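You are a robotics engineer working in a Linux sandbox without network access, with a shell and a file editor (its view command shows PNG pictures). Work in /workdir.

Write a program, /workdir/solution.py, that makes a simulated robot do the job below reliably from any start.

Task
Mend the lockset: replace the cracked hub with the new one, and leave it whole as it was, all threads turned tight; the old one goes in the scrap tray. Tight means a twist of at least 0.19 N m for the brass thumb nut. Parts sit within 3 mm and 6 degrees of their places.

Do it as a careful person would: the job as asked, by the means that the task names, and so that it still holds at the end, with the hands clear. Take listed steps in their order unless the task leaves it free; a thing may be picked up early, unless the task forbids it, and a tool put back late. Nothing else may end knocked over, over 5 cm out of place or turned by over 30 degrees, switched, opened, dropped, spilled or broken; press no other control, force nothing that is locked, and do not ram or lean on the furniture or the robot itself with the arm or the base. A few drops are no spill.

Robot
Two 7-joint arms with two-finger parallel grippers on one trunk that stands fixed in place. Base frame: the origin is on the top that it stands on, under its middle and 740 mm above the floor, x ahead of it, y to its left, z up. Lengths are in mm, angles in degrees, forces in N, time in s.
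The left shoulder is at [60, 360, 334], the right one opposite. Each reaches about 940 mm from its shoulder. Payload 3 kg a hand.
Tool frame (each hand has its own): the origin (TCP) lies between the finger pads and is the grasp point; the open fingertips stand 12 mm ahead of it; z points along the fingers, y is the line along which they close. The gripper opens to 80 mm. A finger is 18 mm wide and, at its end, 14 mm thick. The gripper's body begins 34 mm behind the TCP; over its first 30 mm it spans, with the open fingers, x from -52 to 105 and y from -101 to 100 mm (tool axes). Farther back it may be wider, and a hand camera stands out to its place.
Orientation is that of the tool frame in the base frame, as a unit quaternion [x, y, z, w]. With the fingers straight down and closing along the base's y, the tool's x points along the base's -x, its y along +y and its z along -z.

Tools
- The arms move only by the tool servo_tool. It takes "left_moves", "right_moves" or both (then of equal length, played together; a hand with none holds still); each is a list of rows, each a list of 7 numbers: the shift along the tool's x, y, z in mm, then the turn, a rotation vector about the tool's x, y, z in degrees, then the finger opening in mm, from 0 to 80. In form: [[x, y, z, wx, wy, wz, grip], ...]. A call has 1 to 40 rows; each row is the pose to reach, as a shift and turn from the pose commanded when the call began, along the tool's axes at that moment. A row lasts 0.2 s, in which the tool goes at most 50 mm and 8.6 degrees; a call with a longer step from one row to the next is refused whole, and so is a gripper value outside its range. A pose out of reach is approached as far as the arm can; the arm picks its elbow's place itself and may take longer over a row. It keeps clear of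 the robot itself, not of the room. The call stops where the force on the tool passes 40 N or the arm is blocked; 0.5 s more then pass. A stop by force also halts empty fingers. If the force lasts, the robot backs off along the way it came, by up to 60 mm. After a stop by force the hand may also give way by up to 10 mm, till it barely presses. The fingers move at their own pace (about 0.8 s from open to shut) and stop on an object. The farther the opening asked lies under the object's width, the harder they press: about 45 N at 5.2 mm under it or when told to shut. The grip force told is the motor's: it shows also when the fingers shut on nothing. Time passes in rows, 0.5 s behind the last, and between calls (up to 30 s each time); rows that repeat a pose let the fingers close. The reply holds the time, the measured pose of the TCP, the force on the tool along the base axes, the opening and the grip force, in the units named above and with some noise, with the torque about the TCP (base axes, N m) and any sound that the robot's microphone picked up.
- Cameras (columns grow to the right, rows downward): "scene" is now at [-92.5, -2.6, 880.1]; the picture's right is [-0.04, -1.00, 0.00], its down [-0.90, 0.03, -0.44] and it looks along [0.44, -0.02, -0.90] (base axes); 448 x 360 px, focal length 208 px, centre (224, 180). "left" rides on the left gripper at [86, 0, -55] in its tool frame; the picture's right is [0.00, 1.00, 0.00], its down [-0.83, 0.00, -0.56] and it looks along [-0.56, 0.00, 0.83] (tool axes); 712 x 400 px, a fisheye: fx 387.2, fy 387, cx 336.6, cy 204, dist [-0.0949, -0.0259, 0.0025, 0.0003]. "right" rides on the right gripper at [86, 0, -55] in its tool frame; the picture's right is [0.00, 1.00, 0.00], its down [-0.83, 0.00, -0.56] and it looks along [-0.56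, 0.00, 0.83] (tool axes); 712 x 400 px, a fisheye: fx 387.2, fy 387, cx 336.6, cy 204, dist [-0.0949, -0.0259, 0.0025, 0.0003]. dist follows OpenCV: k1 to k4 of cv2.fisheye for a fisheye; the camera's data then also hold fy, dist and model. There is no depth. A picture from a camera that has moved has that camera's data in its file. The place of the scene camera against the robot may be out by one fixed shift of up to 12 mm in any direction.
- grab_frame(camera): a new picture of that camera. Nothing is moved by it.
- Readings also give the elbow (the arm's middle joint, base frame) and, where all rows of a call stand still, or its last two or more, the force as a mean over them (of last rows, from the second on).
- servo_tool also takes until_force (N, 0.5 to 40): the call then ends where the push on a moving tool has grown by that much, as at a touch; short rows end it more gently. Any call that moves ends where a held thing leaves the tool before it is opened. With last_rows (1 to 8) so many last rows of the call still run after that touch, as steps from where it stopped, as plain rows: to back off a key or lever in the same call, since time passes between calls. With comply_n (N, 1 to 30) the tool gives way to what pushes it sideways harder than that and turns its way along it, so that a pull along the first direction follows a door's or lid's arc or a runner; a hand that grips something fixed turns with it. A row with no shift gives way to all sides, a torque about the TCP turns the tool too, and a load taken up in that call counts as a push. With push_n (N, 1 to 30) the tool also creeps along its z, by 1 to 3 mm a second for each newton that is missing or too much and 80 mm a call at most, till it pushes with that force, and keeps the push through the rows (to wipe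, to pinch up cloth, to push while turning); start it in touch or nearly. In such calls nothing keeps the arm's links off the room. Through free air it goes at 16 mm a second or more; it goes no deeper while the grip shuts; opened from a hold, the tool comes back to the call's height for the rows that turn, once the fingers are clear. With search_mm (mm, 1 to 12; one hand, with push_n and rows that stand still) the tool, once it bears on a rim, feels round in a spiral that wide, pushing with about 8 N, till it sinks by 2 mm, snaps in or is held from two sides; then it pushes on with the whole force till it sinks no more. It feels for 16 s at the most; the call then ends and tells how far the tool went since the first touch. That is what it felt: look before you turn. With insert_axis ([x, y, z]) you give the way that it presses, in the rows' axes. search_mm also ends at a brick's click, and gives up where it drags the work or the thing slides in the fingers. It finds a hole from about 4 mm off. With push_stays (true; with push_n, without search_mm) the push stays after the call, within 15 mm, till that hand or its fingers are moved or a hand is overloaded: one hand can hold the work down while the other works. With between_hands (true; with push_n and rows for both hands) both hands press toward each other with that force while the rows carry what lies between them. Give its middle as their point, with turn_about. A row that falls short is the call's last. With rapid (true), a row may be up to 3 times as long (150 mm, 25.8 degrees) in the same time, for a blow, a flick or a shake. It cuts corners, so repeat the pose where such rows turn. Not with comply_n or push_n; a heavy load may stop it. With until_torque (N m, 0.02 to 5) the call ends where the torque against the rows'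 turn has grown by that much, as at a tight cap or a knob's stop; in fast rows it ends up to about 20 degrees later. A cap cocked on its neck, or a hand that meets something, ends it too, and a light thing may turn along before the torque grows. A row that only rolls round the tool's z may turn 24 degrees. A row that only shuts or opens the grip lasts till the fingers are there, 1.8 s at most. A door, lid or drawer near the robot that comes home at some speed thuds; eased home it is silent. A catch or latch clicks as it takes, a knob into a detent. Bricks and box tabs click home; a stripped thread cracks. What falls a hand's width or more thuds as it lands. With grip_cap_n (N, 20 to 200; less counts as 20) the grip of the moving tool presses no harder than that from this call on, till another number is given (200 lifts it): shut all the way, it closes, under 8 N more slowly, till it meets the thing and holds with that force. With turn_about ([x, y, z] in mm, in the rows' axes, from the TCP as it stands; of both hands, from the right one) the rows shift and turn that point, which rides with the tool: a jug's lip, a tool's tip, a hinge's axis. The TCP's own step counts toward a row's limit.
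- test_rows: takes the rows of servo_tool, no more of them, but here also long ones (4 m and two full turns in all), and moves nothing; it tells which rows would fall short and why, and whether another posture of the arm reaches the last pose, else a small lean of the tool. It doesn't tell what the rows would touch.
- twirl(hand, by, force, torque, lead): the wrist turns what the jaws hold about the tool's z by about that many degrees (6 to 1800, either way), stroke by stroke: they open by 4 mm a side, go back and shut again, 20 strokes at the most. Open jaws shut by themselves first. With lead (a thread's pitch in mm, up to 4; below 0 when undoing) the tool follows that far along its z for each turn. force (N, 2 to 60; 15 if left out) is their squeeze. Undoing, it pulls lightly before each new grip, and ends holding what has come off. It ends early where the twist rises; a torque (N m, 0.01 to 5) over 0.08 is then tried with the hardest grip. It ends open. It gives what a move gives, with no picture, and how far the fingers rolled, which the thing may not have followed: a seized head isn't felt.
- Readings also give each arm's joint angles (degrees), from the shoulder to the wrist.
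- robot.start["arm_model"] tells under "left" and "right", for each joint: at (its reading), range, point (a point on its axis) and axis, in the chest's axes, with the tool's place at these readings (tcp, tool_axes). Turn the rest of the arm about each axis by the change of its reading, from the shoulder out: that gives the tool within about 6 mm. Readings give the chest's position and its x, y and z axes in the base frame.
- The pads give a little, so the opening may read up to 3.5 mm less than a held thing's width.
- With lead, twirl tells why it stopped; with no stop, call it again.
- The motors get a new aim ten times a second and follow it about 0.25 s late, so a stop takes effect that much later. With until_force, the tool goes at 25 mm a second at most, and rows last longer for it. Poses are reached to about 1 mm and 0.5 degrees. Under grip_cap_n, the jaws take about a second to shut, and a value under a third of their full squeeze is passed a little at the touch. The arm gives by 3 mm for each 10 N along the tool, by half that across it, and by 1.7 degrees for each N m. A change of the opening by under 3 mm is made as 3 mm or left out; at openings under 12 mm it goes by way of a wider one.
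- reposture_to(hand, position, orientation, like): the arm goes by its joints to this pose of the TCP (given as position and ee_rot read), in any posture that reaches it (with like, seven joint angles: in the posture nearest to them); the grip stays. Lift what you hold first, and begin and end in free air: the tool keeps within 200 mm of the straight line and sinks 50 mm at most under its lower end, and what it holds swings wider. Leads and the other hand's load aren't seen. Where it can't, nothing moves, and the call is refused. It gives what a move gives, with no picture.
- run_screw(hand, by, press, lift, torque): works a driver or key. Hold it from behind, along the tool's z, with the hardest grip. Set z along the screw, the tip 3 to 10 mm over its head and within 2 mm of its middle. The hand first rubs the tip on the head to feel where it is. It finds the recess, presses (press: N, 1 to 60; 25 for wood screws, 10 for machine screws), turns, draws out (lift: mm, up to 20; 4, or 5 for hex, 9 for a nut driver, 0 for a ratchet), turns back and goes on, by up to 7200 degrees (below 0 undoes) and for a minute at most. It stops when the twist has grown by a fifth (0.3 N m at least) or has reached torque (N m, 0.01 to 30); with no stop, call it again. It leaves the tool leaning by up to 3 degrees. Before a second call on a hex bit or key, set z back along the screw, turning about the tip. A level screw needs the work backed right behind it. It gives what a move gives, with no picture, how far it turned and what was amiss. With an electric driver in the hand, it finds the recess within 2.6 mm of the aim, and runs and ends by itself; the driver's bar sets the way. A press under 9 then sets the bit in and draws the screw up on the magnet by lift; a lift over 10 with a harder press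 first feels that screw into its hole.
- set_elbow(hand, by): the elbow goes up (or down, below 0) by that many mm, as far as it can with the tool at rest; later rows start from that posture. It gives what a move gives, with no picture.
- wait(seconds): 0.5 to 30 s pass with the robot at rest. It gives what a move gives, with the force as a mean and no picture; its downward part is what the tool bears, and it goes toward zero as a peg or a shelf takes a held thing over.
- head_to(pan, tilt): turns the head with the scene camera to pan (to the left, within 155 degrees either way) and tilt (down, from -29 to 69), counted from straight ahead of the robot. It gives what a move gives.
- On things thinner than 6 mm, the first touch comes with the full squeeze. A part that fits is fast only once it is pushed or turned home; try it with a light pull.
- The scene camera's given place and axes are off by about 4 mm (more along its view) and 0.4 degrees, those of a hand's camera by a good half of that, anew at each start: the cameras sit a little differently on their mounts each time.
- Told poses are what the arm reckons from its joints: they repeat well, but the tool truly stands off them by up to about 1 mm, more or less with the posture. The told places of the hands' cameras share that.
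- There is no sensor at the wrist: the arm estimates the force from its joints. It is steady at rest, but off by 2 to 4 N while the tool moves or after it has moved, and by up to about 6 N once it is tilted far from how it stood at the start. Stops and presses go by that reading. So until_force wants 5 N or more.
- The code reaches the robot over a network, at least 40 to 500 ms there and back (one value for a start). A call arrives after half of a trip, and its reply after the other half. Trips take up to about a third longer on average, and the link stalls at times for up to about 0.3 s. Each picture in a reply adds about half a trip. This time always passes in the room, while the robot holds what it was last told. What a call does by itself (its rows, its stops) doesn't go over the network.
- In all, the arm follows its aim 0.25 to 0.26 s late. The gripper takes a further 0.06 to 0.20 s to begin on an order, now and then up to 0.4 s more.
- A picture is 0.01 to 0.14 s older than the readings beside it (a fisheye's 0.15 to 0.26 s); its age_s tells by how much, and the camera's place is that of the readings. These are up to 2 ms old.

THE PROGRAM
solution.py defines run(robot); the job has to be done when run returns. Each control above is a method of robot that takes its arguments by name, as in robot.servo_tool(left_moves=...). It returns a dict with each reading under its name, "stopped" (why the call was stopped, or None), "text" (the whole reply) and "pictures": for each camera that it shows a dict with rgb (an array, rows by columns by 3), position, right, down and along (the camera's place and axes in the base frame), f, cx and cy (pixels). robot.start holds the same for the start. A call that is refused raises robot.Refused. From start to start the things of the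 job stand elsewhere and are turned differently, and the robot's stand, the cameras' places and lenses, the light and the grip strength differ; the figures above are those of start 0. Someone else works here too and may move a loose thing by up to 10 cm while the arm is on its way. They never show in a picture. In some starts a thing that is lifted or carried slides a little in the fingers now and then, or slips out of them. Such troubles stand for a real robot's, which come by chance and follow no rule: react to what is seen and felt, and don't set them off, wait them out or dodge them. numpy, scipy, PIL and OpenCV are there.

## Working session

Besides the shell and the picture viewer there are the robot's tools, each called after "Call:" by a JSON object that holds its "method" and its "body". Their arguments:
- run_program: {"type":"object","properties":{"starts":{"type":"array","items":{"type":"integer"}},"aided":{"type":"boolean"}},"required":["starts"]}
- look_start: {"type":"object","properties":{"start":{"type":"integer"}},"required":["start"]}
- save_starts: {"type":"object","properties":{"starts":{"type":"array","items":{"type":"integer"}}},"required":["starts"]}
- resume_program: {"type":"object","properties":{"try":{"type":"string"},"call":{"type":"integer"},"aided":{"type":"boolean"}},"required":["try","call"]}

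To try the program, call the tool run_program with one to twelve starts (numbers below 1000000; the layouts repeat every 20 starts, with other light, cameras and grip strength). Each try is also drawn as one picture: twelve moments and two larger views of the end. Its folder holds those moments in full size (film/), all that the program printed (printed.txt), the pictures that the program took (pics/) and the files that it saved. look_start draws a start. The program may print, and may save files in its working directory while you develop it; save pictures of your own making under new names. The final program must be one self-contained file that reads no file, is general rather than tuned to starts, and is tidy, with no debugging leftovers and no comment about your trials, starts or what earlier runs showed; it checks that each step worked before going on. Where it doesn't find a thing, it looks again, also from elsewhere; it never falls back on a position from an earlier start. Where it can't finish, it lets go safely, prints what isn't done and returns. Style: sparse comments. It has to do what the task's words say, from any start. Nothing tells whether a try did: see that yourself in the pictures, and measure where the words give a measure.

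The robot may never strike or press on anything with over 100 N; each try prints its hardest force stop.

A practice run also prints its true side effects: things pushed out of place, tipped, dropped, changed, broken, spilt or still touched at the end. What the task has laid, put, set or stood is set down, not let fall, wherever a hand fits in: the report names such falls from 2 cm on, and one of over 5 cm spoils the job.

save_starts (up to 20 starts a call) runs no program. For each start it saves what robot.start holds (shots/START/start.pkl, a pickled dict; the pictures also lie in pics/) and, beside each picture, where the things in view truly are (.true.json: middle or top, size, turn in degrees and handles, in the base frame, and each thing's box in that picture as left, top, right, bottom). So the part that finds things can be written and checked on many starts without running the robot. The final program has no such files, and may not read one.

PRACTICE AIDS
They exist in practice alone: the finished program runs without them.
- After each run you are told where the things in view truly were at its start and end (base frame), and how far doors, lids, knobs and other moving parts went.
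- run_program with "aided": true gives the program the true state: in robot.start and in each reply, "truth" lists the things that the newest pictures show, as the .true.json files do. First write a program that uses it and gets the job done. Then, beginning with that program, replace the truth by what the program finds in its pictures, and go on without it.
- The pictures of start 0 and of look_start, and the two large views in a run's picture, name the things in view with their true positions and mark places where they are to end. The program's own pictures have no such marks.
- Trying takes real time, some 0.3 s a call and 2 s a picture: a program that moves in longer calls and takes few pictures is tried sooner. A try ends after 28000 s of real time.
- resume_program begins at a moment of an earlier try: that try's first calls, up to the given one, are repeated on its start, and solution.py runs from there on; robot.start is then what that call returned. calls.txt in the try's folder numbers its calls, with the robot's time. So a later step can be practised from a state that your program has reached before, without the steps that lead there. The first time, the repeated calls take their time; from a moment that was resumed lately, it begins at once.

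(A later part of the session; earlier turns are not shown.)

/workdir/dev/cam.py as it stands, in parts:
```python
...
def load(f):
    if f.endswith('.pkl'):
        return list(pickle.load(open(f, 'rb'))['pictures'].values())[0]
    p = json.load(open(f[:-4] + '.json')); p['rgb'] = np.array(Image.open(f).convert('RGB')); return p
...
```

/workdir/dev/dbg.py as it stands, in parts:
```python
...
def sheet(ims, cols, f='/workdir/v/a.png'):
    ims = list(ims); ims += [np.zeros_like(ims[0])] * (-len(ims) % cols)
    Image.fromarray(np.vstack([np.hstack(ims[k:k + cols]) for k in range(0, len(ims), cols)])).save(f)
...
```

```bash
cd /workdir && cat dev/vis.py && cat dev/cam.py dev/dbg.py && ls dev runs
```

```text
import numpy as np, cv2
from scipy.spatial.transform import Rotation as Rot


def sample(img, uv):
    flat = uv.reshape(-1, uv.shape[-2], 2).astype(np.float32)
    out = cv2.remap(img, flat[..., 0], flat[..., 1], cv2.INTER_LINEAR, borderMode=cv2.BORDER_REPLICATE)
    return out.reshape(uv.shape[:-1] + img.shape[2:])


class View:
    """A picture with its camera; mount corrects the told camera pose (mm and degrees in camera axes)."""

    def __init__(self, pic, mount=None):
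        self.pic = pic
        self.img = cv2.GaussianBlur(np.asarray(pic['rgb'], np.float32), (0, 0), 0.6)
        self.remount(np.zeros(6) if mount is None else mount)

    def remount(self, mount):
        told = np.array([self.pic[k] for k in ('right', 'down', 'along')], float)
        self.eye = np.array(self.pic['position'], float) + mount[:3] @ told
        self.axes = Rot.from_rotvec(mount[3:6], degrees=True).as_matrix() @ told
        self.lens = mount[6:] if len(mount) > 6 else np.zeros(3)

    def pixels(self, points):
        c, q = self.pic, (np.asarray(points, float) - self.eye) @ self.axes.T
        r = np.hypot(q[..., 0], q[..., 1]) + 1e-9
        if 'dist' in c:
            t = np.minimum(np.arctan2(r, q[..., 2]), 1.3)
            scale = t * np.polyval([*c['dist'][::-1], 1.0], t * t) / r
        else:
            scale = 1 / np.maximum(q[..., 2], 1.0)
        return q[..., :2] * scale[..., None] * [c['f'], c.get('fy', c['f'])] * (1 + self.lens[0] / 100) + [c['cx'], c['cy']] + self.lens[1:]

    def sees(self, uv, margin=3):
        h, w = self.img.shape[:2]
        ok = (uv[..., 0] > margin) & (uv[..., 0] < w - margin) & (uv[..., 1] > margin) & (uv[..., 1] < h - margin)
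        if 'dist' in self.pic:
            ok &= np.hypot(uv[..., 0] - self.pic['cx'], uv[..., 1] - self.pic['cy']) < 0.86 * self.pic['f']
        return ok

    def edges(self, shape, reach):
        """Nearest strong edge across each outline point: pixel, normal and strength."""
        uv = self.pixels(shape[:, :3])
        along = self.pixels(shape[:, :3] + 0.3 * shape[:, 3:6]) - uv
        along /= np.linalg.norm(along, axis=1, keepdims=True) + 1e-9
        normal = along[:, ::-1] * [-1, 1]
        steps = np.arange(-reach - 1.5, reach + 1.6, 0.5)
        line = uv[:, None] + steps[:, None] * normal[:, None]
        profile = sum(sample(self.img, line + k * along[:, None]) for k in (-1, 0, 1)) / 3
        change = (profile[:, 2:] - profile[:, :-2]) / np.sqrt(profile.mean(2)[:, 1:-1, None] + 25) * 10
        strength = np.linalg.norm(change, axis=2) / np.sqrt(3)
        strength *= np.where(shape[:, 6:7] * change.sum(2) > 0, 0.1, 1.0)
        mid = strength[:, 1:-1]
        peak = (mid >= strength[:, :-2]) & (mid >= strength[:, 2:])
        best = np.argmax(peak * np.sqrt(mid) * np.exp(-0.5 * (steps[2:-2] / reach) ** 2), axis=1)
        rows = np.arange(len(uv))
        a, b, c = (strength[rows, best + k] for k in range(3))
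        offset = steps[best + 2] + 0.5 * np.clip((a - c) / (2 * (a - 2 * b + c) - 1e-9), -1, 1)
        return uv + offset[:, None] * normal, normal, b * peak[rows, best] * self.sees(uv)


# An outline is an array of rows: point, tangent (counter-clockwise), polarity (1 lighter inside, -1 darker, 0 either).
def circle(x, y, z, r, sign=0, arc=(0, 360), n=None):
    n = n or max(12, int(np.radians(arc[1] - arc[0]) * r / 1.2))
    a = np.radians(arc[0] + (arc[1] - arc[0]) * (np.arange(n) + 0.5) / n)
    return np.c_[x + r * np.cos(a), y + r * np.sin(a), np.full(n, z), -np.sin(a), np.cos(a), np.zeros(n), np.full(n, sign)]


def line(a, b, sign=0, n=None, gap=1.5):
    a, b = np.array(a, float), np.array(b, float)
    length = np.linalg.norm(b - a)
    n = n or max(3, int(length / gap))
    t = np.linspace(0.8, length - 0.8, n)[:, None] / length
    return np.c_[a + t * (b - a), np.tile((b - a) / length, (n, 1)), np.full(n, sign)]


def box(x0, x1, y0, y1, z, sign=0, gap=1.5, n=None):
    c = [(x0, y0, z), (x1, y0, z), (x1, y1, z), (x0, y1, z)]
    return np.vstack([line(c[k], c[(k + 1) % 4], sign, n, gap) for k in range(4)])


def turn(pose):
    return Rot.from_rotvec([pose[4], pose[5], 0], degrees=True) * Rot.from_euler('z', pose[3], degrees=True)


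def placed(shape, pose):
    """pose: x, y, z, yaw, and the lean about the base's x and y."""
    m = turn(pose).as_matrix()
    return np.c_[shape[:, :3] @ m.T + pose[:3], shape[:, 3:6] @ m.T, shape[:, 6]]


def solve(views, model, start, slack, reaches=(7, 5, 3, 2, 2)):
    """Fit model(params, view) -> outline to the edges. slack is each parameter's prior spread (0: fixed).
    Returns the parameters and the share of the visible outline that lies on an edge."""
    start, slack = np.array(start, float), np.array(slack, float)
    free, x = np.flatnonzero(slack), start.copy()
    for reach in reaches:
        found = [v.edges(model(x, v), reach) for v in views]
        weight = np.concatenate([np.clip((s - 1.5) / 6, 0, 1) for _, _, s in found])

        def misfit(p):
            return np.concatenate([((v.pixels(s[:, :3]) - uv) * n).sum(1)
                                   for v, (uv, n, _) in zip(views, found) for s in [model(p, v)]])

        r = misfit(x)
        jac = np.stack([(misfit(x + 0.01 * np.eye(len(x))[k]) - r) / 0.01 for k in free], 1)
        step = np.zeros(len(free))
        for spread in (reach, 0.6 * reach, 0.4 * reach, 0.25 * reach, 0.25 * reach):
            w = weight / (1 + ((r + jac @ step) / spread) ** 2) ** 2
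            prior = 1 / slack[free] ** 2
            step = -np.linalg.solve(jac.T @ (jac * w[:, None]) + np.diag(prior),
                                    jac.T @ (w * r) + prior * (x - start)[free])
        x[free] += step
    r = misfit(x)
    seen = np.concatenate([v.sees(uv) for v, (uv, _, _) in zip(views, found)])
    solve.rms = np.sqrt((w * r * r).sum() / w.sum())
    return x, ((np.abs(r) < 0.9) & (weight > 0.3)).sum() / max(seen.sum(), 0.5 * len(seen))


def local_eye(view, pose):
    return turn(pose).inv().apply(view.eye - pose[:3])


def near_arc(x, y, z, r, eye, half=80, sign=0, n=24):
    a = np.degrees(np.arctan2(eye[1] - y, eye[0] - x))
    return circle(x, y, z, r, sign, (a - half, a + half), n)


def flanks(x, y, r, z0, z1, eye, sign=0, n=6):
    """The two straight silhouette lines of an upright cylinder."""
    a = np.arctan2(eye[1] - y, eye[0] - x)
    b = np.arccos(min(r / np.hypot(eye[0] - x, eye[1] - y), 1.0))
    (x0, y0), (x1, y1) = [(x + r * np.cos(t), y + r * np.sin(t)) for t in (a + b, a - b)]
    return np.vstack([line((x0, y0, z0), (x0, y0, z1), sign, n), line((x1, y1, z1), (x1, y1, z0), sign, n)])


def contour(x, y, profile, eye, sign=0, arc=(0, 360), n=40):
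    """Silhouette of a convex turned body given by (radius, z) pairs; the arc counts from its far side."""
    r, z = np.array(profile, float).T
    eye = eye - [x, y, 0]
    sight = np.array([0, 0, z.mean()]) - eye
    dist = np.linalg.norm(sight)
    sight /= dist
    side = np.cross([0, 0, 1], sight)
    side /= np.linalg.norm(side)
    a = np.radians(arc[0] + (arc[1] - arc[0]) * (np.arange(n) + 0.5) / n)[:, None]
    normal = np.cos(a) * np.cross(sight, side) + np.sin(a) * side
    for _ in range(4):
        flat = np.hypot(normal[:, 0], normal[:, 1])[:, None]
        k = np.argmax(flat * r + normal[:, 2:] * z, axis=1)
        points = np.c_[normal[:, :2] / flat * r[k, None], z[k]]
        normal = normal - sight * (normal * (points - eye)).sum(1)[:, None] / dist
    tangent = np.cross(normal, points - eye)
    return np.c_[points + [x, y, 0], tangent / np.linalg.norm(tangent, axis=1, keepdims=True), np.full(n, sign)]
import numpy as np, cv2, pickle, json
from PIL import Image
def project(pic, P):
    P = np.asarray(P, float) - np.asarray(pic['position'])
    x, y, z = P @ np.asarray(pic['right']), P @ np.asarray(pic['down']), P @ np.asarray(pic['along'])
    if pic.get('model') == 'fisheye':
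        r = np.hypot(x, y) + 1e-9; t = np.arctan2(r, z); k = pic['dist']; t2 = t * t
        d = t * (1 + t2 * (k[0] + t2 * (k[1] + t2 * (k[2] + t2 * k[3])))) / r
        return np.stack([pic['cx'] + pic['f'] * x * d, pic['cy'] + pic['fy'] * y * d], -1)
    return np.stack([pic['cx'] + pic['f'] * x / z, pic['cy'] + pic['f'] * y / z], -1)
def rect(pic, o, u, v, w, h, s):
    a, b = np.meshgrid((np.arange(int(w * s)) + .5) / s - w / 2, (np.arange(int(h * s)) + .5) / s - h / 2)
    P = np.asarray(o, float) + a[..., None] * np.asarray(u, float) + b[..., None] * np.asarray(v, float)
    m = project(pic, P).astype(np.float32)
    return cv2.remap(np.ascontiguousarray(pic['rgb']), m[..., 0], m[..., 1], cv2.INTER_CUBIC)
def load(f):
    if f.endswith('.pkl'):
        return list(pickle.load(open(f, 'rb'))['pictures'].values())[0]
    p = json.load(open(f[:-4] + '.json')); p['rgb'] = np.array(Image.open(f).convert('RGB')); return p
def top(pic, c, w, h, s):
    "view from above: +x up, +y left"
    return rect(pic, c, [0, -1, 0], [-1, 0, 0], w, h, s)
def grid(im, c, w, h, s, step=10):
    im = im.copy()
    for k in range(-int(w/2/step), int(w/2/step) + 1):
        x = int((w/2 + k*step) * s); ov = im.copy(); cv2.line(ov, (x, 0), (x, im.shape[0]), (0, 255, 255), 1); im = cv2.addWeighted(ov, .35, im, .65, 0)
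        cv2.putText(im, f'{c[1]-k*step:g}', (x + 2, 12), 0, .35, (255, 255, 0))
    for k in range(-int(h/2/step), int(h/2/step) + 1):
        y = int((h/2 + k*step) * s); ov = im.copy(); cv2.line(ov, (0, y), (im.shape[1], y), (0, 255, 255), 1); im = cv2.addWeighted(ov, .35, im, .65, 0)
        cv2.putText(im, f'{c[0]-k*step:g}', (2, y - 2), 0, .35, (255, 255, 0))
    return im
def gtop(pic, c, w, h, s, step=10, gam=0.7):
    im = top(pic, c, w, h, s); im = (255 * (im / 255.) ** gam).astype(np.uint8)
    return grid(im, c, w, h, s, step)
import sys; sys.path.insert(0,'/workdir/dev')
from cam import load, Image, grid
from vis import *
np.set_printoptions(precision=2, suppress=True, linewidth=200)
def overlay(v, shape, zoom=3, pad=12, size=None, gam=0.7):
    uv = v.pixels(shape[:, :3]); ok = v.sees(uv, 0); uv = uv[ok]
    lo = np.maximum(uv.min(0) - pad, 0).astype(int); hi = np.minimum(uv.max(0) + pad, v.img.shape[1::-1]).astype(int)
    im = (255 * (np.asarray(v.pic['rgb'])[lo[1]:hi[1], lo[0]:hi[0]] / 255.) ** gam).astype(np.uint8)
    if size: zoom = min(size[0] / im.shape[1], size[1] / im.shape[0])
    im = cv2.resize(im, None, fx=zoom, fy=zoom, interpolation=cv2.INTER_CUBIC)
    for p in ((uv - lo + .5) * zoom - .5): cv2.circle(im, tuple(np.round(p * 4).astype(int)), 4, (0, 255, 0), -1, cv2.LINE_AA, 2)
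    im = np.ascontiguousarray(im[::-1, ::-1])
    if size:
        o = np.zeros((size[1], size[0], 3), np.uint8); im = im[:size[1], :size[0]]; o[:im.shape[0], :im.shape[1]] = im; im = o
    return im
def sheet(ims, cols, f='/workdir/v/a.png'):
    ims = list(ims); ims += [np.zeros_like(ims[0])] * (-len(ims) % cols)
    Image.fromarray(np.vstack([np.hstack(ims[k:k + cols]) for k in range(0, len(ims), cols)])).save(f)
def vtop(v, c, w, h, s, step=5, gam=0.7):
    a, b = np.meshgrid((np.arange(int(w * s)) + .5) / s - w / 2, (np.arange(int(h * s)) + .5) / s - h / 2)
    m = v.pixels(np.stack([c[0] - b, c[1] - a, a * 0 + c[2]], -1)).astype(np.float32)
    im = cv2.remap(np.ascontiguousarray(v.pic['rgb']), m[..., 0], m[..., 1], cv2.INTER_CUBIC)
    return grid((255 * (im / 255.) ** gam).astype(np.uint8), c, w, h, s, step)
dev:
base.py
cam.py
dbg.py
mr0.npy
t1.py
t2.py
t3.py
t4.py
vis.py

runs:
002_start0
003_start0
004_start0
005_start0
006_start0
007_start0
008_start0
009_start0
```

View /workdir/start0/pics/000_scene.png

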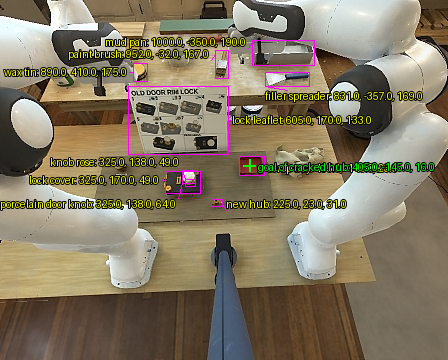

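```bash
cd /workdir && cat dev/t1.py dev/t2.py dev/t3.py dev/t4.py; ls runs/003_start0 runs/007_start0 runs/005_start0 runs/006_start0 runs/002_start0| tr '\n' ' '; cat shots/0/pics/*scene*.true.json | head -c 2500
```

```text
from dbg import *
d='/workdir/runs/002_start0/'
V=[View(load(d+n+'.pkl')) for n in ['lock0','lock1','lock2','lock3']]
def shape(g):
    rn,rh,kx,kr,k0,k1,w0,w1,zk=g
    s=[circle(x,y,57,rn,n=60) for x,y in((36,-61),(-36,61))]+[circle(x,y,57,rh,-1,n=16) for x,y in((36,-61),(-36,61))]
    s+=[box(-50,50,-75,75,43,n=40)]
    s+=[circle(kx,18,zk,kr,-1,arc=(-140,140),n=20),line((k0,18+w0,zk),(k1,18+w1,zk),-1,n=12),line((k1,18+w1,zk),(k1,18-w1,zk),-1,n=5),line((k1,18-w1,zk),(k0,18-w0,zk),-1,n=12)]
    return np.vstack(s)
def model(p,v):
    v.remount(p[6:15]); return placed(shape(p[15:]),p[:6])
x0=np.r_[325,170,0,0,0,0, np.zeros(9), 12.5,2.8,7,4.2,3,-11,1.3,3.2,57]
sl=np.r_[5,5,0,1,0,0, 3,3,3,.3,.3,.3,0,0,0, np.zeros(9)]
x,q=solve(V,model,x0,sl,(12,10,8,6,4,3,2,2)); print(x,q,solve.rms)
sl[15:]=1
x,q=solve(V,model,x,sl,(3,2,2,2)); print(x,q,solve.rms)
sheet([overlay(v,model(x,v),size=(800,520)) for v in V],2)
sl[12:15]=3; sl[2]=1
x,q=solve(V,model,x,sl,(3,2,2,2)); print(x,q,solve.rms)
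from dbg import *
d='/workdir/runs/006_start0/'
V=[View(load(d+n+'.pkl')) for n in ['i0','i1','i2','i3']]
def shape(g):
    t,lx,ly,le,lw,rr,sq,hx,hy,ye=g
    s=[box(-50,50,-75,75,40,n=40),box(-50+t,50-t,-75+t,75-t,40,-1,n=40)]
    s+=[line((lx-lw,ly-6,38),(lx-lw,ye,38),1),line((lx+lw,ye,38),(lx+lw,ly-6,38),1),line((lx-lw,ye,38),(lx+lw,ye,38),1),circle(lx,ly,38,le,1,arc=(-30,210))]
    s+=[circle(hx,hy,54,rr,1),box(hx-sq,hx+sq,hy-sq,hy+sq,54,-1)]
    return np.vstack(s)
def model(p,v):
    v.remount(p[6:12]); return placed(shape(p[12:]),p[:6])
x0=np.r_[324.5,170.5,0,0,0,0, 0,-4,0,0,0,0, 3,-20,15.5,7,6.8,9,4.3,0,-32,-42.5]
sl=np.r_[5,5,0,1,0,0, 3,3,3,.3,.3,.3, np.zeros(10)]
x,q=solve(V,model,x0,sl,(12,10,8,6,4,3,2,2)); print(x,q,solve.rms)
sl[12:]=1
x,q=solve(V,model,x,sl,(3,2,2,2)); print(x,q,solve.rms)
np.save('mr0.npy',x[6:12])
m=x[6:12]
d7='/workdir/runs/007_start0/'
j1=View(load(d7+'j1.pkl'),m); c0=View(load(d+'c0.pkl'),m); c5=V[2]
c=np.array([x[0],x[1],0]).round(1)
ims=[overlay(v,model(x,v),size=(700,480)) for v in V[1:3]]
ims+=[vtop(j1,[324.4,145,19],70,48,10,gam=.5),vtop(c0,[324.5,187,57],70,48,10)]
ims+=[vtop(V[0],[324.4,235,34],87.5,60,8,gam=.6),vtop(View(load(d7+'m0.pkl'),m),[225,23,22],70,48,10)]
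sheet(ims,2)
from dbg import *
m=np.load('mr0.npy')
def crop(f,P,r,m=m):
    v=View(load('/workdir/runs/'+f+'.pkl'),m); u=v.pixels(P); 
    a=cv2.getRectSubPix(np.ascontiguousarray(v.pic['rgb']),(2*r,2*r),tuple(map(float,u)))
    return (255*(cv2.resize(a,(330,330),interpolation=cv2.INTER_CUBIC)[::-1,::-1]/255.)**.7).astype(np.uint8)
ml=np.array([.96,-.36,-.74,.55,-.14,.05])
sheet([crop('007_start0/m5',[360.5,109,46],45),crop('007_start0/j0',[305,185.5,32],30),crop('007_start0/j1',[305,185.5,32],25),crop('006_start0/n1u',[288.5,231,49],28),
crop('007_start0/l2',[305,185.5,62],35),crop('006_start0/n1u',[288.5,231,90],60),crop('005_start0/a2',[325,138,95],110),crop('006_start0/c0',[324.5,138,50],35),
crop('003_start0/k2',[325,138,110],60,ml),crop('003_start0/k4',[425,470,60],70,ml),crop('003_start0/k7',[424,470,70],90,ml),crop('003_start0/r0',[324,138,54],75,ml)],4)
from dbg import *
R='/workdir/runs/'
ml=np.array([.96,-.36,-.74,.55,-.14,.05]); 
def geo(names,mount,pose,shape,g0,label,ps=(2,2,0,1,0,0),gs=None,reach=(5,4,3,2,2,2)):
    V=[View(load(R+n+'.pkl'),mount) for n in names]
    model=lambda p,v: placed(shape(p[6:],local_eye(v,p[:6])),p[:6])
    x,q=solve(V,model,np.r_[pose,g0],np.r_[ps,np.ones(len(g0))*1.5 if gs is None else gs],reach); print(label,x[:6],x[6:],round(q,2),round(solve.rms,2))
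    return [overlay(v,model(x,v),size=(400,330)) for v in V]
if __name__=='__main__':
    ims=[]
    t=np.radians(np.linspace(-90,90,19))
    ims+=geo(['002_start0/lock%d'%k for k in range(4)],ml,[323.7,138,0,0,0,0],lambda g,e:contour(0,0,np.c_[g[0]+g[1]*np.cos(t),g[2]+g[3]*np.sin(t)],e,1),[14,13,90.5,14.5],'knob')[:2]
    ims+=geo(['002_start0/post','003_start0/k4','003_start0/k3'],ml,[424,470,0,0,0,0],lambda g,e:np.vstack([circle(0,0,48,g[0],n=60),circle(0,0,48,g[1],n=24),circle(0,0,g[3],g[2],-1,n=24),flanks(0,0,g[0],14,47,e),near_arc(0,0,12,g[0],e)]),[23,9,7,46],'stand')[:2]
    def spin(g,e):
        w,zt,rc,zc=g
        return np.vstack([line((-w,w,zt+18),(-w,w,zt),n=14),line((-w,w,zt),(-w,-w,zt),n=8),line((-w,-w,zt),(-w,-w,zt+18),n=14),near_arc(0,0,zc,rc,e),contour(0,0,np.c_[14+13*np.cos(t),90.5+14.5*np.sin(t)],e,1,(110,250))])
    ims+=geo(['003_start0/k4'],ml,[424.4,469.9,29.3,0,0,0],spin,[4,24,14,55.5],'spindle',ps=(.3,1,0,0,0,0),gs=[1,1,1,.1])
    ims+=geo(['003_start0/k2'],ml,[324,138,68.4,0,0,0],spin,[4,24,14,55.5],'spindle',ps=(.3,1,0,0,0,0),gs=[1,1,1,.1])
    mr=np.load('mr0.npy')
    def rose(g,e): return np.vstack([circle(0,0,g[0],g[1],n=40),contour(0,0,[(23,0),(23,g[2]),(g[4],g[3]),(12,g[0])],e,n=60)])
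    ims+=geo(['005_start0/a0','004_start0/a0'],mr,[325,138,43,0,0,0],rose,[12.5,10.5,7,10,18],'rose')
    ims+=geo(['005_start0/a2'],mr,[325,138,86,0,0,0],rose,[12.5,10.5,7,10,18],'rose')
    def hub(g,e):
        r,sq,za,w,l,ch=g
        return np.vstack([contour(0,0,[(r,0.5),(r,38-ch),(r-ch,38)],e,arc=(-80,80),n=20),box(-sq,sq,-sq,sq,38,-1,n=6),flanks(0,0,r,14,35,e),near_arc(0,0,0,r,e,70)]+[placed(np.vstack([line((11,-w,za),(l,-w,za),n=8),line((l,-w,za),(l,w,za),n=5),line((l,w,za),(11,w,za),n=8)]),np.array([0,0,0,a,0,0.])) for a in(0,180)])
    ims+=geo(['007_start0/m0','007_start0/m1','007_start0/m2'],mr,[225,23,12,95,0,0],hub,[9.5,4.3,10,4,24,1],'hub')
    def cover(g,e):
        rs,rh,ky,kx,kr,k0,k1,w0,w1,zk=g
        return np.vstack([box(-50,50,-75,75,3,n=40),circle(36,-61,3,rs,n=16),circle(-36,61,3,rs,n=16),circle(0,-32,3,rh,n=40),circle(kx,ky,zk,kr,-1,arc=(-140,140),n=20),line((k0,ky+w0,zk),(k1,ky+w1,zk),-1,n=12),line((k1,ky+w1,zk),(k1,ky-w1,zk),-1,n=5),line((k1,ky-w1,zk),(k0,ky-w0,zk),-1,n=12)])
    g0=[3.5,11,17,7,4.2,3,-11,1.4,3.1,17]
    ims+=geo(['006_start0/c5','006_start0/i2','006_start0/i3'],mr,[204.5,201.5,12,0,0,0],cover,g0,'cover')[:2]
    ims+=geo(['006_start0/c0','006_start0/c1'],mr,[324.5,170,40,0,0,0],cover,g0,'cover')[:1]
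    ims+=geo(['006_start0/c4'],mr,[324.5,170.5,83,0,0,0],cover,g0,'cover',ps=(2,2,1,1,1,1))
    sheet(ims,4)
runs/002_start0: calls.txt film film.png hub0.pkl hub1.pkl leaf.pkl leaf0.pkl leaf1.pkl leaf2.pkl leaf3.pkl leaf4.pkl leaf5.pkl lock0.pkl lock1.pkl lock2.pkl lock3.pkl pics post.pkl printed.txt solution.py  runs/003_start0: calls.txt film film.png g0.pkl g12.pkl g25.pkl g40.pkl g54.pkl g80.pkl k0.pkl k1.pkl k2.pkl k3.pkl k4.pkl k5.pkl k6.pkl k7.pkl pics printed.txt r0.pkl solution.py  runs/005_start0: a0.pkl a1.pkl a2.pkl a3.pkl calls.txt film film.png n00.pkl n01.pkl n02.pkl n03.pkl n0u.pkl pics printed.txt solution.py  runs/006_start0: c0.pkl c1.pkl c2.pkl c3.pkl c4.pkl c5.pkl calls.txt film film.png i0.pkl i1.pkl i2.pkl i3.pkl n0d.pkl n10.pkl n11.pkl n12.pkl n13.pkl n1d.pkl n1u.pkl pics printed.txt solution.py  runs/007_start0: calls.txt film film.png h1.pkl h2.pkl h3.pkl h4.pkl j0.pkl j1.pkl j2.pkl l0.pkl l1.pkl l2.pkl l3.pkl l5.pkl l6.pkl l7.pkl m0.pkl m1.pkl m2.pkl m3.pkl m4.pkl m5.pkl m6.pkl m7.pkl pics printed.txt solution.py {"time_s": 0.0, "things": [{"name": "new hub", "centre": [225.0, 23.0, 31.0], "size": [19.0, 48.0, 38.0], "yaw": -175.0, "tilt": 0, "foot_top_z": [12.0, 50.0], "box": [211, 199, 222, 206]}, {"name": "lock cover", "centre": [325.0, 170.0, 49.0], "size": [150.0, 100.0, 17.0], "yaw": -90.0, "tilt": 0, "foot_top_z": [40.0, 57.0], "box": [165, 171, 200, 193]}, {"name": "knob rose", "centre": [325.0, 138.0, 49.0], "size": [46.0, 46.0, 12.0], "yaw": -90.0, "tilt": 0, "foot_top_z": [43.0, 56.0], "box": [185, 179, 195, 186]}, {"name": "porcelain door knob", "centre": [325.0, 138.0, 64.0], "size": [54.0, 54.0, 82.0], "yaw": -90.0, "tilt": 0, "foot_top_z": [24.0, 105.0], "box": [182, 170, 195, 183]}, {"name": "brass thumb nut", "centre": [289.0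, 231.0, 50.0], "size": [25.0, 25.0, 14.0], "yaw": -90.0, "tilt": 0, "foot_top_z": [43.0, 57.0]}, {"name": "brass thumb nut", "centre": [361.0, 109.0, 50.0], "size": [25.0, 25.0, 14.0], "yaw": -90.0, "tilt": 0, "foot_top_z": [43.0, 57.0]}, {"name": "scrap tray", "top": [405.0, -145.0, 16.0], "size": [98.0, 78.0], "yaw": -90.0}, {"name": "lock leaflet", "centre": [605.0, 170.0, 133.0], "size": [420.0, 193.0, 265.0], "yaw": -90.0, "tilt": 0, "foot_top_z": [0.0, 265.0], "box": [128, 86, 228, 154]}, {"name": "wax tin", "centre": [890.0, 410.0, 175.0], "size": [100.0, 100.0, 30.0], "yaw": 90.0, "tilt": 0, "foot_top_z": [160.0, 190.0], "box": [133, 63, 147, 81]}, {"name": "filler spreader", "centre": [831.0, -357.0, 169.0], "size": [215.0, 100.0, 18.0], "yaw": 95.0, "tilt": 0, "foot_top_z": [160.0, 178.0], "box": [265, 72, 309, 86]}, {"name": "paint brush", "centre": [952.0, -32.0, 167.0], "size": [215.0, 50.0, 14.0], "yaw": 170.0, "tilt": 0, "foot_top_z": [160.0, 174.0], "box": [215, 50, 228, 78]}, {"name": "wax pad", "centre": [880.0, 570.0, 175.0], "corners": [[847.0, 602.0, 178.0], [860.0, 528.0, 179.0], [913.0, 538.0, 179.0], [900.0, 612.0, 179.0]], "top_z": 190.0}, {"name": "mud pan", "centre": [1000.0, -350.0, 190.0], "size": [300.0, 120.0, 60.0], "yaw": 90.0, "tilt": 0, "foot_top_z": [160.0, 220.0], "box": [252, 40, 314, 65]}, {"name": "scrap tray", "centre": [405.0, -145.0, 23.0], "size": [110.0, 90.0, 22.0], "yaw": -90.0, "tilt": 0, "foot_top_z": [12.0, 34.0], "box": [239, 156, 264, 175]}]}
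```

```bash
cd /workdir/dev && cat > s1.py <<'E'
from dbg import *
import sys
def im(f):
    p=load('/workdir/runs/'+f+'.pkl'); a=np.ascontiguousarray(p['rgb'][::-1,::-1]); a=(255*(a/255.)**.8).astype(np.uint8)
    cv2.putText(a,f+' '+str(np.round(p['position'])),(5,15),0,.5,(255,255,0)); return a
sheet([im(f) for f in sys.argv[1:]],2)
E
python s1.py 002_start0/lock0 002_start0/lock2 005_start0/a0 005_start0/a2 006_start0/c0 006_start0/c4 && cp ../v/a.png ../v/b.png && python s1.py 006_start0/i0 006_start0/i3 007_start0/l2 007_start0/j0 007_start0/m0 007_start0/m5
```

```text
(no output)
```

View /workdir/v/b.png

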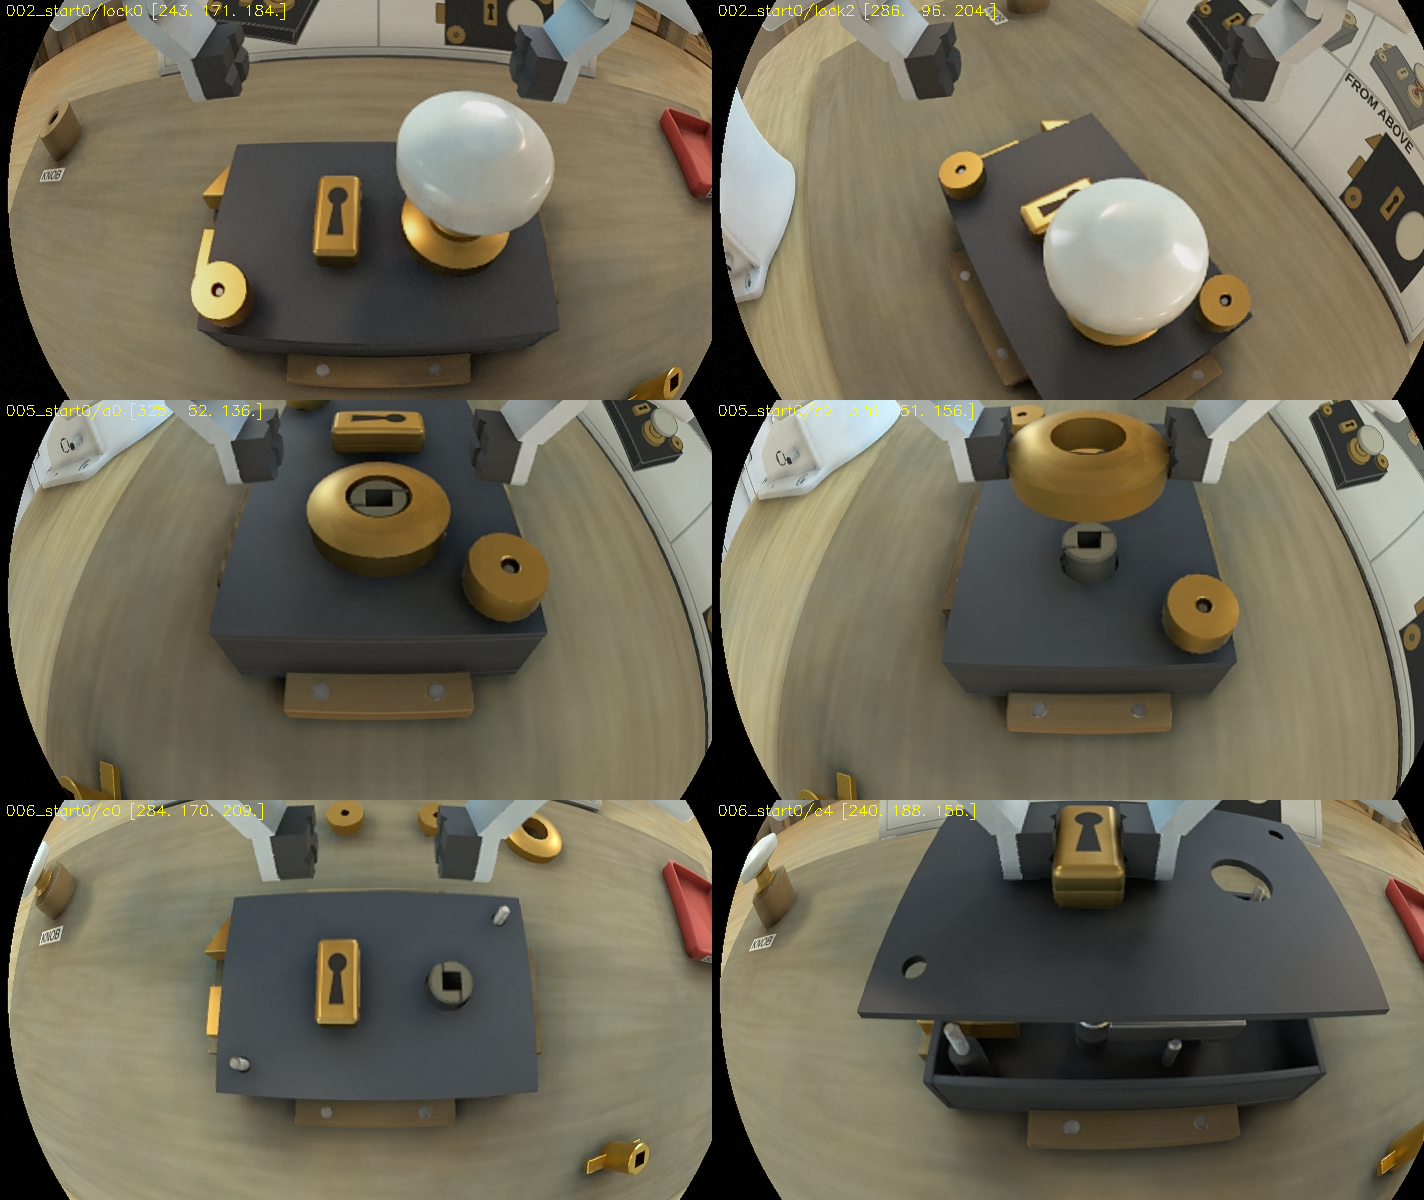

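View /workdir/v/a.png

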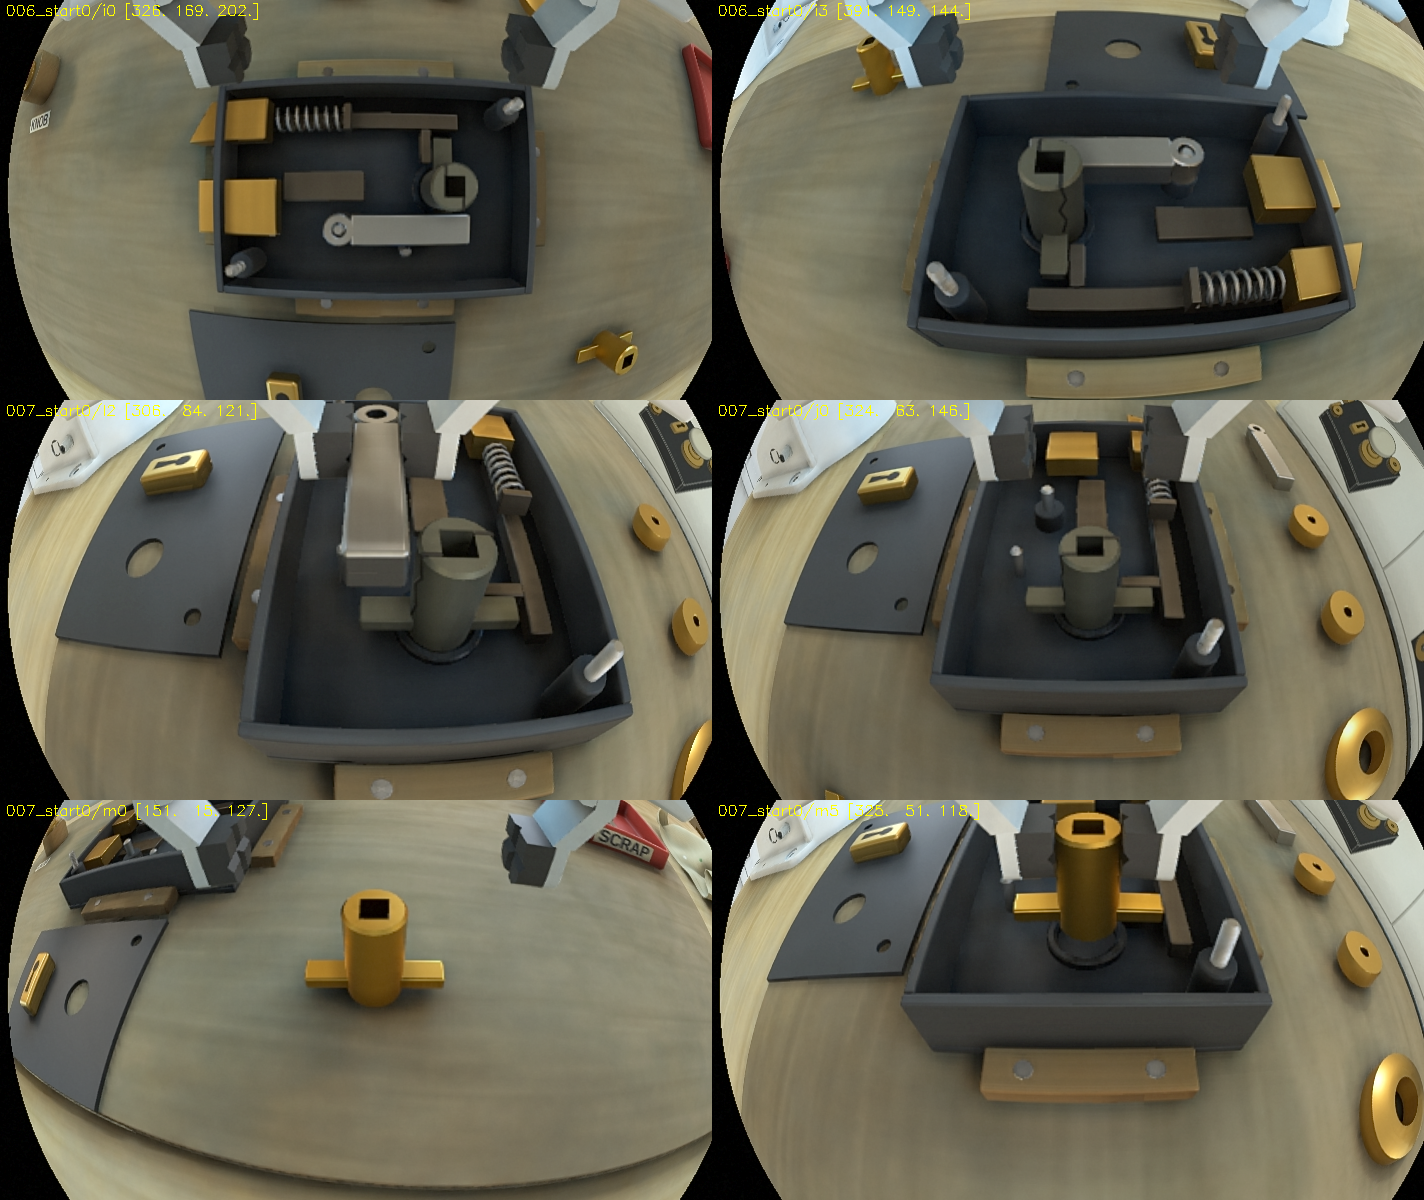

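```bash
cd /workdir && python -c "
import pickle,numpy as np,json,glob
s=pickle.load(open('shots/0/start.pkl','rb'))
print(s.keys())
for k in ('left','right'):
    m=s['arm_model'][k]; print(k, json.dumps(m)[:1100])
for i in range(20):
    t=json.load(open(glob.glob(f'shots/{i}/pics/*scene*.true.json')[0]))['things']
    d={x['name']:x for x in t}
    g=lambda n:(d[n].get('centre') or d[n].get('top'))[:2]+[d[n]['yaw']] if n in d else None
    print(i,g('lock cover'),g('new hub'),g('scrap tray'))
"; cut -c1-170 runs/007_start0/printed.txt | grep -v TRUTH | head -70
```

```text
dict_keys(['stopped', 'text', 'time_s', 'left_position', 'left_ee_rot', 'left_force', 'left_wrist_torque', 'left_gripper_width', 'left_grip_force', 'left_joint angles', 'left_elbow', 'right_position', 'right_ee_rot', 'right_force', 'right_wrist_torque', 'right_gripper_width', 'right_grip_force', 'right_joint angles', 'right_elbow', 'chest position', 'chest axes', 'head pan, tilt', 'pictures', 'arm_model'])
left {"at": [-3.42, -4.29, 0.6, 123.27, 0.11, 61.01, -2.88], "range": [[-164.0, 164.0], [-99.0, 99.0], [-164.0, 164.0], [6.0, 174.0], [-164.0, 164.0], [-33.0, 179.0], [-209.0, 119.0]], "point": [[60.0, 360.0, 0.0], [60.0, 360.0, 0.0], [36.4, 358.6, 315.2], [118.6, 362.6, 321.3], [494.0, 381.3, 207.4], [494.0, 381.3, 207.4], [581.9, 385.6, 100.5]], "axis": [[0.0, 0.0, -1.0], [-0.0597, 0.9982, 0.0], [0.0746, 0.0045, -0.9972], [-0.0493, 0.9988, 0.0008], [-0.8737, -0.0435, 0.4845], [-0.0502, 0.9987, -0.0009], [-0.0002, 0.0008, 1.0]], "slides": [false, false, false, false, false, false, false], "tcp": [581.9, 385.5, 0.5], "tool_axes": [[-1.0, 0.0, -0.0002], [0.0, 1.0, -0.0008], [0.0002, -0.0008, -1.0]]}
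right {"at": [14.26, 15.85, 6.06, 91.41, -1.75, 72.84, 20.65], "range": [[-164.0, 164.0], [-99.0, 99.0], [-164.0, 164.0], [6.0, 174.0], [-164.0, 164.0], [-33.0, 179.0], [-209.0, 119.0]], "point": [[60.0, -360.0, 0.0], [60.0, -360.0, 0.0], [143.6, -338.7, 304.0], [218.0, -310.9, 281.6], [585.1, -175.6, 247.1], [585.1, -175.6, 247.1], [667.5, -144.6, 140.0]], "axis": [[0.0, 0.0, 1.0], [-0.2463, 0.9692, 0.0], [0.2647, 0.0673, 0.962], [-0.3433, 0.9388, 0.0288], [0.8944, 0.3361, -0.2952], [-0.3519, 0.936, -0.0004], [0.0, -0.0004, -1.0]], "slides": [false, false, false, false, false, false, false], "tcp": [667.5, -144.7, 40.0], "tool_axes": [[-1.0, 0.0008, 0.0], [0.0008, 1.0, -0.0004], [0.0, -0.0004, -1.0]]}
0 [325.0, 170.0, -90.0] [225.0, 23.0, -175.0] [405.0, -145.0, -90.0]
1 [375.0, 70.0, -90.0] [346.0, 214.0, 4.0] [372.0, -228.0, 41.0]
2 [375.0, 120.0, -90.0] [358.0, -132.0, -146.0] [455.0, -195.0, -90.0]
3 [375.0, 120.0, -90.0] [280.0, -17.0, 159.0] [391.0, -163.0, -169.0]
4 [375.0, 220.0, -90.0] [255.0, 56.0, 36.0] [382.0, -54.0, -4.0]
5 [325.0, 70.0, -90.0] [219.0, -61.0, -142.0] [342.0, -146.0, 46.0]
6 [375.0, 70.0, -90.0] [345.0, -61.0, -99.0] [455.0, -245.0, -90.0]
7 [375.0, 170.0, -90.0] [320.0, -2.0, 16.0] [455.0, -145.0, -90.0]
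8 [375.0, 170.0, -90.0] [322.0, -12.0, 95.0] [455.0, -145.0, -90.0]
9 [375.0, 220.0, -90.0] [335.0, 94.0, 107.0] [455.0, -95.0, -90.0]
10 [325.0, 70.0, -90.0] [360.0, -150.0, -31.0] [405.0, -245.0, -90.0]
11 [375.0, 170.0, -90.0] [357.0, -116.0, 57.0] [455.0, -145.0, -90.0]
12 [375.0, 120.0, -90.0] [297.0, -13.0, 9.0] [455.0, -195.0, -90.0]
13 [325.0, 170.0, -90.0] [217.0, 26.0, 102.0] [405.0, -145.0, -90.0]
14 [325.0, 120.0, -90.0] [390.0, -91.0, 124.0] [405.0, -195.0, -90.0]
15 [375.0, 170.0, -90.0] [334.0, 1.0, 47.0] [455.0, -145.0, -90.0]
16 [325.0, 120.0, -90.0] [284.0, 3.0, -95.0] [363.0, -144.0, 106.0]
17 [375.0, 120.0, -90.0] [292.0, 6.0, -118.0] [350.0, -123.0, -30.0]
18 [375.0, 120.0, -90.0] [338.0, -62.0, 71.0] [458.0, -92.0, -142.0]
19 [375.0, 120.0, -90.0] [342.0, -9.0, -3.0] [426.0, -149.0, -137.0]
89.59508532447623 -0.16196473771296527
MV r [305. 171.  70.] 90 22  -> [304.9 170.6  69.4] [ 0.3 -1.2  1.1] 22.2 0.1  t 532.0
MV r [305. 171.  41.] 90 22 {'until_force': 7} -> [305.2 170.7  40.3] [ 1.  -1.1  0.4] 22.2 0.0  t 534.6
MV r [305. 171.  41.] 90 0 {'grip_cap_n': 40} -> [305.5 170.7  40.5] [ 0.8 -1.1  0.9] 13.3 36.7  t 535.9
MV r [305. 171.  65.] 90 0  -> [305.3 170.7  64.3] [-0.8 -1.5 -3.2] 13.3 37.5  t 538.3
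MV r [305. 171.  85.] 90 0  -> [305.4 170.4  84.6] [-0.1 -1.5  0.7] 13.3 37.4  t 539.4
MV r [445. 270.  85.] 90 0  -> [444.3 270.3  84.6] [-1.4 -1.6  0.4] 13.3 37.3  t 541.1
MV r [445. 270.  36.] 90 0  -> [444.8 270.5  35.1] [-0.7 -0.5  0. ] 13.3 37.5  t 542.2
MV r [445. 270.  20.] 90 0 {'until_force': 6} -> [445.1 270.8  26.2] [0.3 0.5 2.4] 13.3 37.0 stopped in row 7 (right hand): the force on the tool changed by as muc t 544.
MV r [445.1 270.8  26.2] 90 24  -> [445.1 270.7  26.2] [0.4 0.7 1.9] 24.1 0.0  t 545.8
MV r [445. 270.  70.] 90 24  -> [444.8 270.1  70.2] [-2.2 -0.8 -0.6] 24.1 0.0  t 547.1
MV r [445. 270.  90.] 90 24  -> [444.  269.4  89.7] [ 0.6 -0.7  0.3] 24.1 0.1  t 548.3
MV r [324.5 150.   90. ] 90 32  -> [323.8 149.4  89.5] [ 0.5 -0.4 -0.1] 32.2 0.0  t 550.2
MV r [324.5 138.   70. ] 90 32  -> [323.3 138.5  70. ] [ 0.2 -0.6  2.3] 32.2 0.1  t 551.4
MV r [324.5 138.   52. ] 90 32 {'until_force': 7} -> [324.7 137.8  52.1] [-0.1 -0.8  1.5] 32.2 0.0  t 553.1
MV r [324.5 138.   52. ] 90 0  -> [324.6 137.8  52.2] [-0.2 -0.9  1.6] 18.5 36.4  t 554.6
MV r [324.5 138.   90. ] 90 0  -> [324.  138.   89.8] [ 0.1  0.  -3.5] 18.5 35.7  t 557.4
MV r [324.5 138.  105. ] 90 0  -> [323.8 137.6 105.7] [-0.4 -0.9 -2.1] 18.5 35.6  t 558.5
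MV r [ 405. -145.  105.] 90 0  -> [ 404.2 -145.3  106.1] [-0.1  0.8 -0.2] 18.5 35.8  t 561.0
MV r [ 405. -145.   60.] 90 0  -> [ 404.4 -144.5   60.5] [-0.2  0.8 -1.1] 18.5 35.9  t 562.4
MV r [ 405. -145.   45.] 90 0 {'until_force': 6} -> [ 404.9 -145.    52.2] [-0.4 -0.1  1. ] 18.5 35.4 stopped in row 6 (right hand): the force on the tool changed by as m
MV r [ 404.9 -145.    52.2] 90 34  -> [ 405.  -145.1   52.2] [-0.4 -0.5  0.5] 34.4 0.1  t 565.8
MV r [ 405. -145.  100.] 90 34  -> [ 404.8 -145.5   99.6] [ 0.5  0.  -0.1] 34.4 0.1  t 567.1
MV r [325. 150. 110.] 90 80  -> [325.4 150.5 110.1] [ 1.1 -0.1  1.5] 79.9 0.1  t 569.8
MV r [315.  182.8  77.3] 90 80  -> [315.1 182.4  77.8] [-0.6 -2.3  1.5] 79.9 0.2  t 571.5
MV r [335.1 150.   79.4] 0 80  -> [335.4 150.1  79.2] [-0.1  1.   0.3] 79.9 0.0  t 575.3
MV r [225.  23. 100.] 5 80  -> [224.7  22.5 100.9] [ 1.5 -0.9  0.4] 79.9 0.0  t 577.4
MV r [235.  23.  70.] 5 80  -> [235.5  23.4  70.1] [-0.2 -0.1  1.8] 79.9 0.1  t 578.5
MV r [225.  30.  70.] 95 80  -> [225.3  30.7  70. ] [ 1.4 -0.6 -0.9] 79.9 0.0  t 582.1
MV r [215.  23.  70.] 185 80  -> [215.2  23.6  70.5] [ 0.2 -0.5  0.1] 79.9 0.0  t 585.7
MV r [225.  23.  70.] 5 32  -> [225.   23.   70.8] [-0.7  0.3  0.8] 31.8 0.2  t 591.5
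MV r [225.  23.  48.] 5 32 {'until_force': 7} -> [225.1  23.6  48.4] [ 0.1 -0.4  1.2] 31.8 0.1  t 593.4
MV r [225.  23.  48.] 5 0  -> [225.   23.6  48.4] [ 0.  -0.2  1.4] 18.5 35.6  t 594.8
MV r [225.  23. 105.] 5 0  -> [225.   22.8 105.5] [-1.2 -0.4 -1.3] 18.5 35.3  t 597.0
MV r [324.6 137.8 105. ] 90 0  -> [324.7 137.7 104.8] [-0.2 -0.1 -0.3] 18.5 35.9  t 600.3
MV r [324.6 137.8  62. ] 90 0  -> [325.1 137.4  62.3] [-0.9 -0.7  1.6] 18.5 36.0  t 602.7
MV r [324.6 136.6  62. ] 90 0  -> [324.9 136.3  62.1] [-0.8 -0.1  0.9] 18.5 35.2  t 603.9
MV r [324.6 136.6  50.2] 90 0 {'until_force': 7} -> [324.9 137.2  52.5] [-0.5  1.6  5.8] 18.5 35.7  t 605.8
   PROBE 0 -1.2 off [ 0.3 -0.6  2.3] [-0.5  1.6  5.8]
MV r [324.6 136.6  62. ] 90 0  -> [324.8 135.8  62.3] [-0.4 -0.7 -0.2] 18.5 35.3  t 606.9
MV r [324.6 135.6  62. ] 90 0  -> [324.6 135.3  62.1] [-1.3  0.2  0. ] 18.5 35.8  t 607.8
MV r [324.6 135.6  50.2] 90 0 {'until_force': 7} -> [324.8 136.5  52.2] [-1.6  0.5  2.2] 18.5 35.8 stopped in row 6 (right hand): the force on the tool changed by as muc 
   PROBE 0 -2.2 off [ 0.2 -1.3  2. ] [-1.6  0.5  2.2]
MV r [324.8 136.5  62. ] 90 0  -> [324.8 135.2  62.1] [ 0.1 -1.2 -0.9] 18.5 35.4  t 611.1
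MV r [324.6 137.8  62. ] 90 0  -> [324.9 136.6  61.8] [ 0.4 -0.3 -1.4] 18.5 35.5  t 612.0
MV r [324.6 137.8  50.2] 90 0 {'until_force': 7} -> [324.8 137.1  54.3] [ 0.3  0.9 -0.6] 18.5 35.6 stopped in row 6 (right hand): the force on the tool changed by as muc 
   PROBE 0 0 off [ 0.2 -0.7  4.1] [ 0.3  0.9 -0.6]
MV r [324.8 137.1  54.3] 90 32  -> [324.8 137.1  54. ] [0.2 0.9 0. ] 32.6 0.2  t 615.6
MV r [324.6 150.   90. ] 90 32  -> [324.8 149.3  89.9] [-0.4  0.  -0.9] 32.6 0.1  t 616.8
MV r [445.1 270.8  85. ] 90 24  -> [444.5 270.4  85.2] [-0.3 -0.2  0.2] 24.4 0.1  t 618.7
MV r [445.1 270.8  45. ] 90 24  -> [445.  270.4  45.3] [0.  0.7 0. ] 24.4 0.2  t 619.8
MV r [445.1 270.8  26.2] 90 24  -> [445.4 270.9  26. ] [-1.  -0.5  2.7] 24.4 0.1  t 621.5
MV r [445.1 270.8  26.2] 90 0  -> [445.6 270.8  26. ] [-1.1 -0.8  2.9] 13.3 38.7  t 622.7
MV r [445.1 270.8  85. ] 90 0  -> [445.3 270.7  85.7] [-0.9 -0.6 -0.7] 13.3 38.1  t 624.7
MV r [305.5 170.7  85. ] 90 0  -> [306.2 169.8  84.9] [ 0.   0.8 -0.8] 13.3 37.6  t 626.5
MV r [305.5 170.7  58. ] 90 0  -> [305.6 170.3  57.4] [0.1 0.1 0.2] 13.3 37.3  t 628.2
MV r [305.5 171.9  58. ] 90 0  -> [305.5 171.2  57.1] [-0.6 -0.8 -0.2] 13.3 38.2  t 629.4
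MV r [305.5 171.9  38.5] 90 0 {'until_force': 7} -> [306.1 171.5  50.9] [-0.8 -1.4  2.3] 13.3 38.2 stopped in row 6 (right hand): the force on the tool changed by as muc 
   PROBE 0 1.2 off [ 0.6  0.8 12.4] [-0.8 -1.4  2.3]
MV r [306.1 171.5  58. ] 90 0  -> [305.5 171.4  57.5] [-1.4 -0.4 -0.9] 13.3 38.2  t 632.4
MV r [305.5 172.9  58. ] 90 0  -> [304.7 172.9  57.7] [-0.9 -0.7 -0.2] 13.3 37.8  t 633.3
MV r [305.5 172.9  38.5] 90 0 {'until_force': 7} -> [305.5 173.8  52. ] [-0.5 -1.3  0.8] 13.3 38.4 stopped in row 6 (right hand): the force on the tool changed by as muc 
   PROBE 0 2.2 off [ 0.   3.1 13.5] [-0.5 -1.3  0.8]
MV r [305.5 173.8  58. ] 90 0  -> [305.1 173.4  58.5] [ 0.2 -0.3 -1.1] 13.3 38.2  t 636.2
MV r [305.5 170.7  58. ] 90 0  -> [304.9 169.8  58.2] [ 0.8  0.3 -0.9] 13.3 37.7  t 637.0
MV r [305.5 170.7  38.5] 90 0 {'until_force': 7} -> [305.4 170.2  40.4] [ 1.2 -1.   2.6] 13.3 38.0 stopped in row 10 (right hand): the force on the tool changed by as mu 
   PROBE 0 0 off [-0.1 -0.5  1.9] [ 1.2 -1.   2.6]
MV r [305.4 170.2  40.4] 90 22  -> [304.4 170.   40.2] [ 0.6 -1.2  2.3] 22.2 0.1  t 641.7
MV r [305.5 170.7  90. ] 90 22  -> [304.7 170.1  90.5] [-0.2  0.2 -1.2] 22.2 0.1  t 644.0
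```

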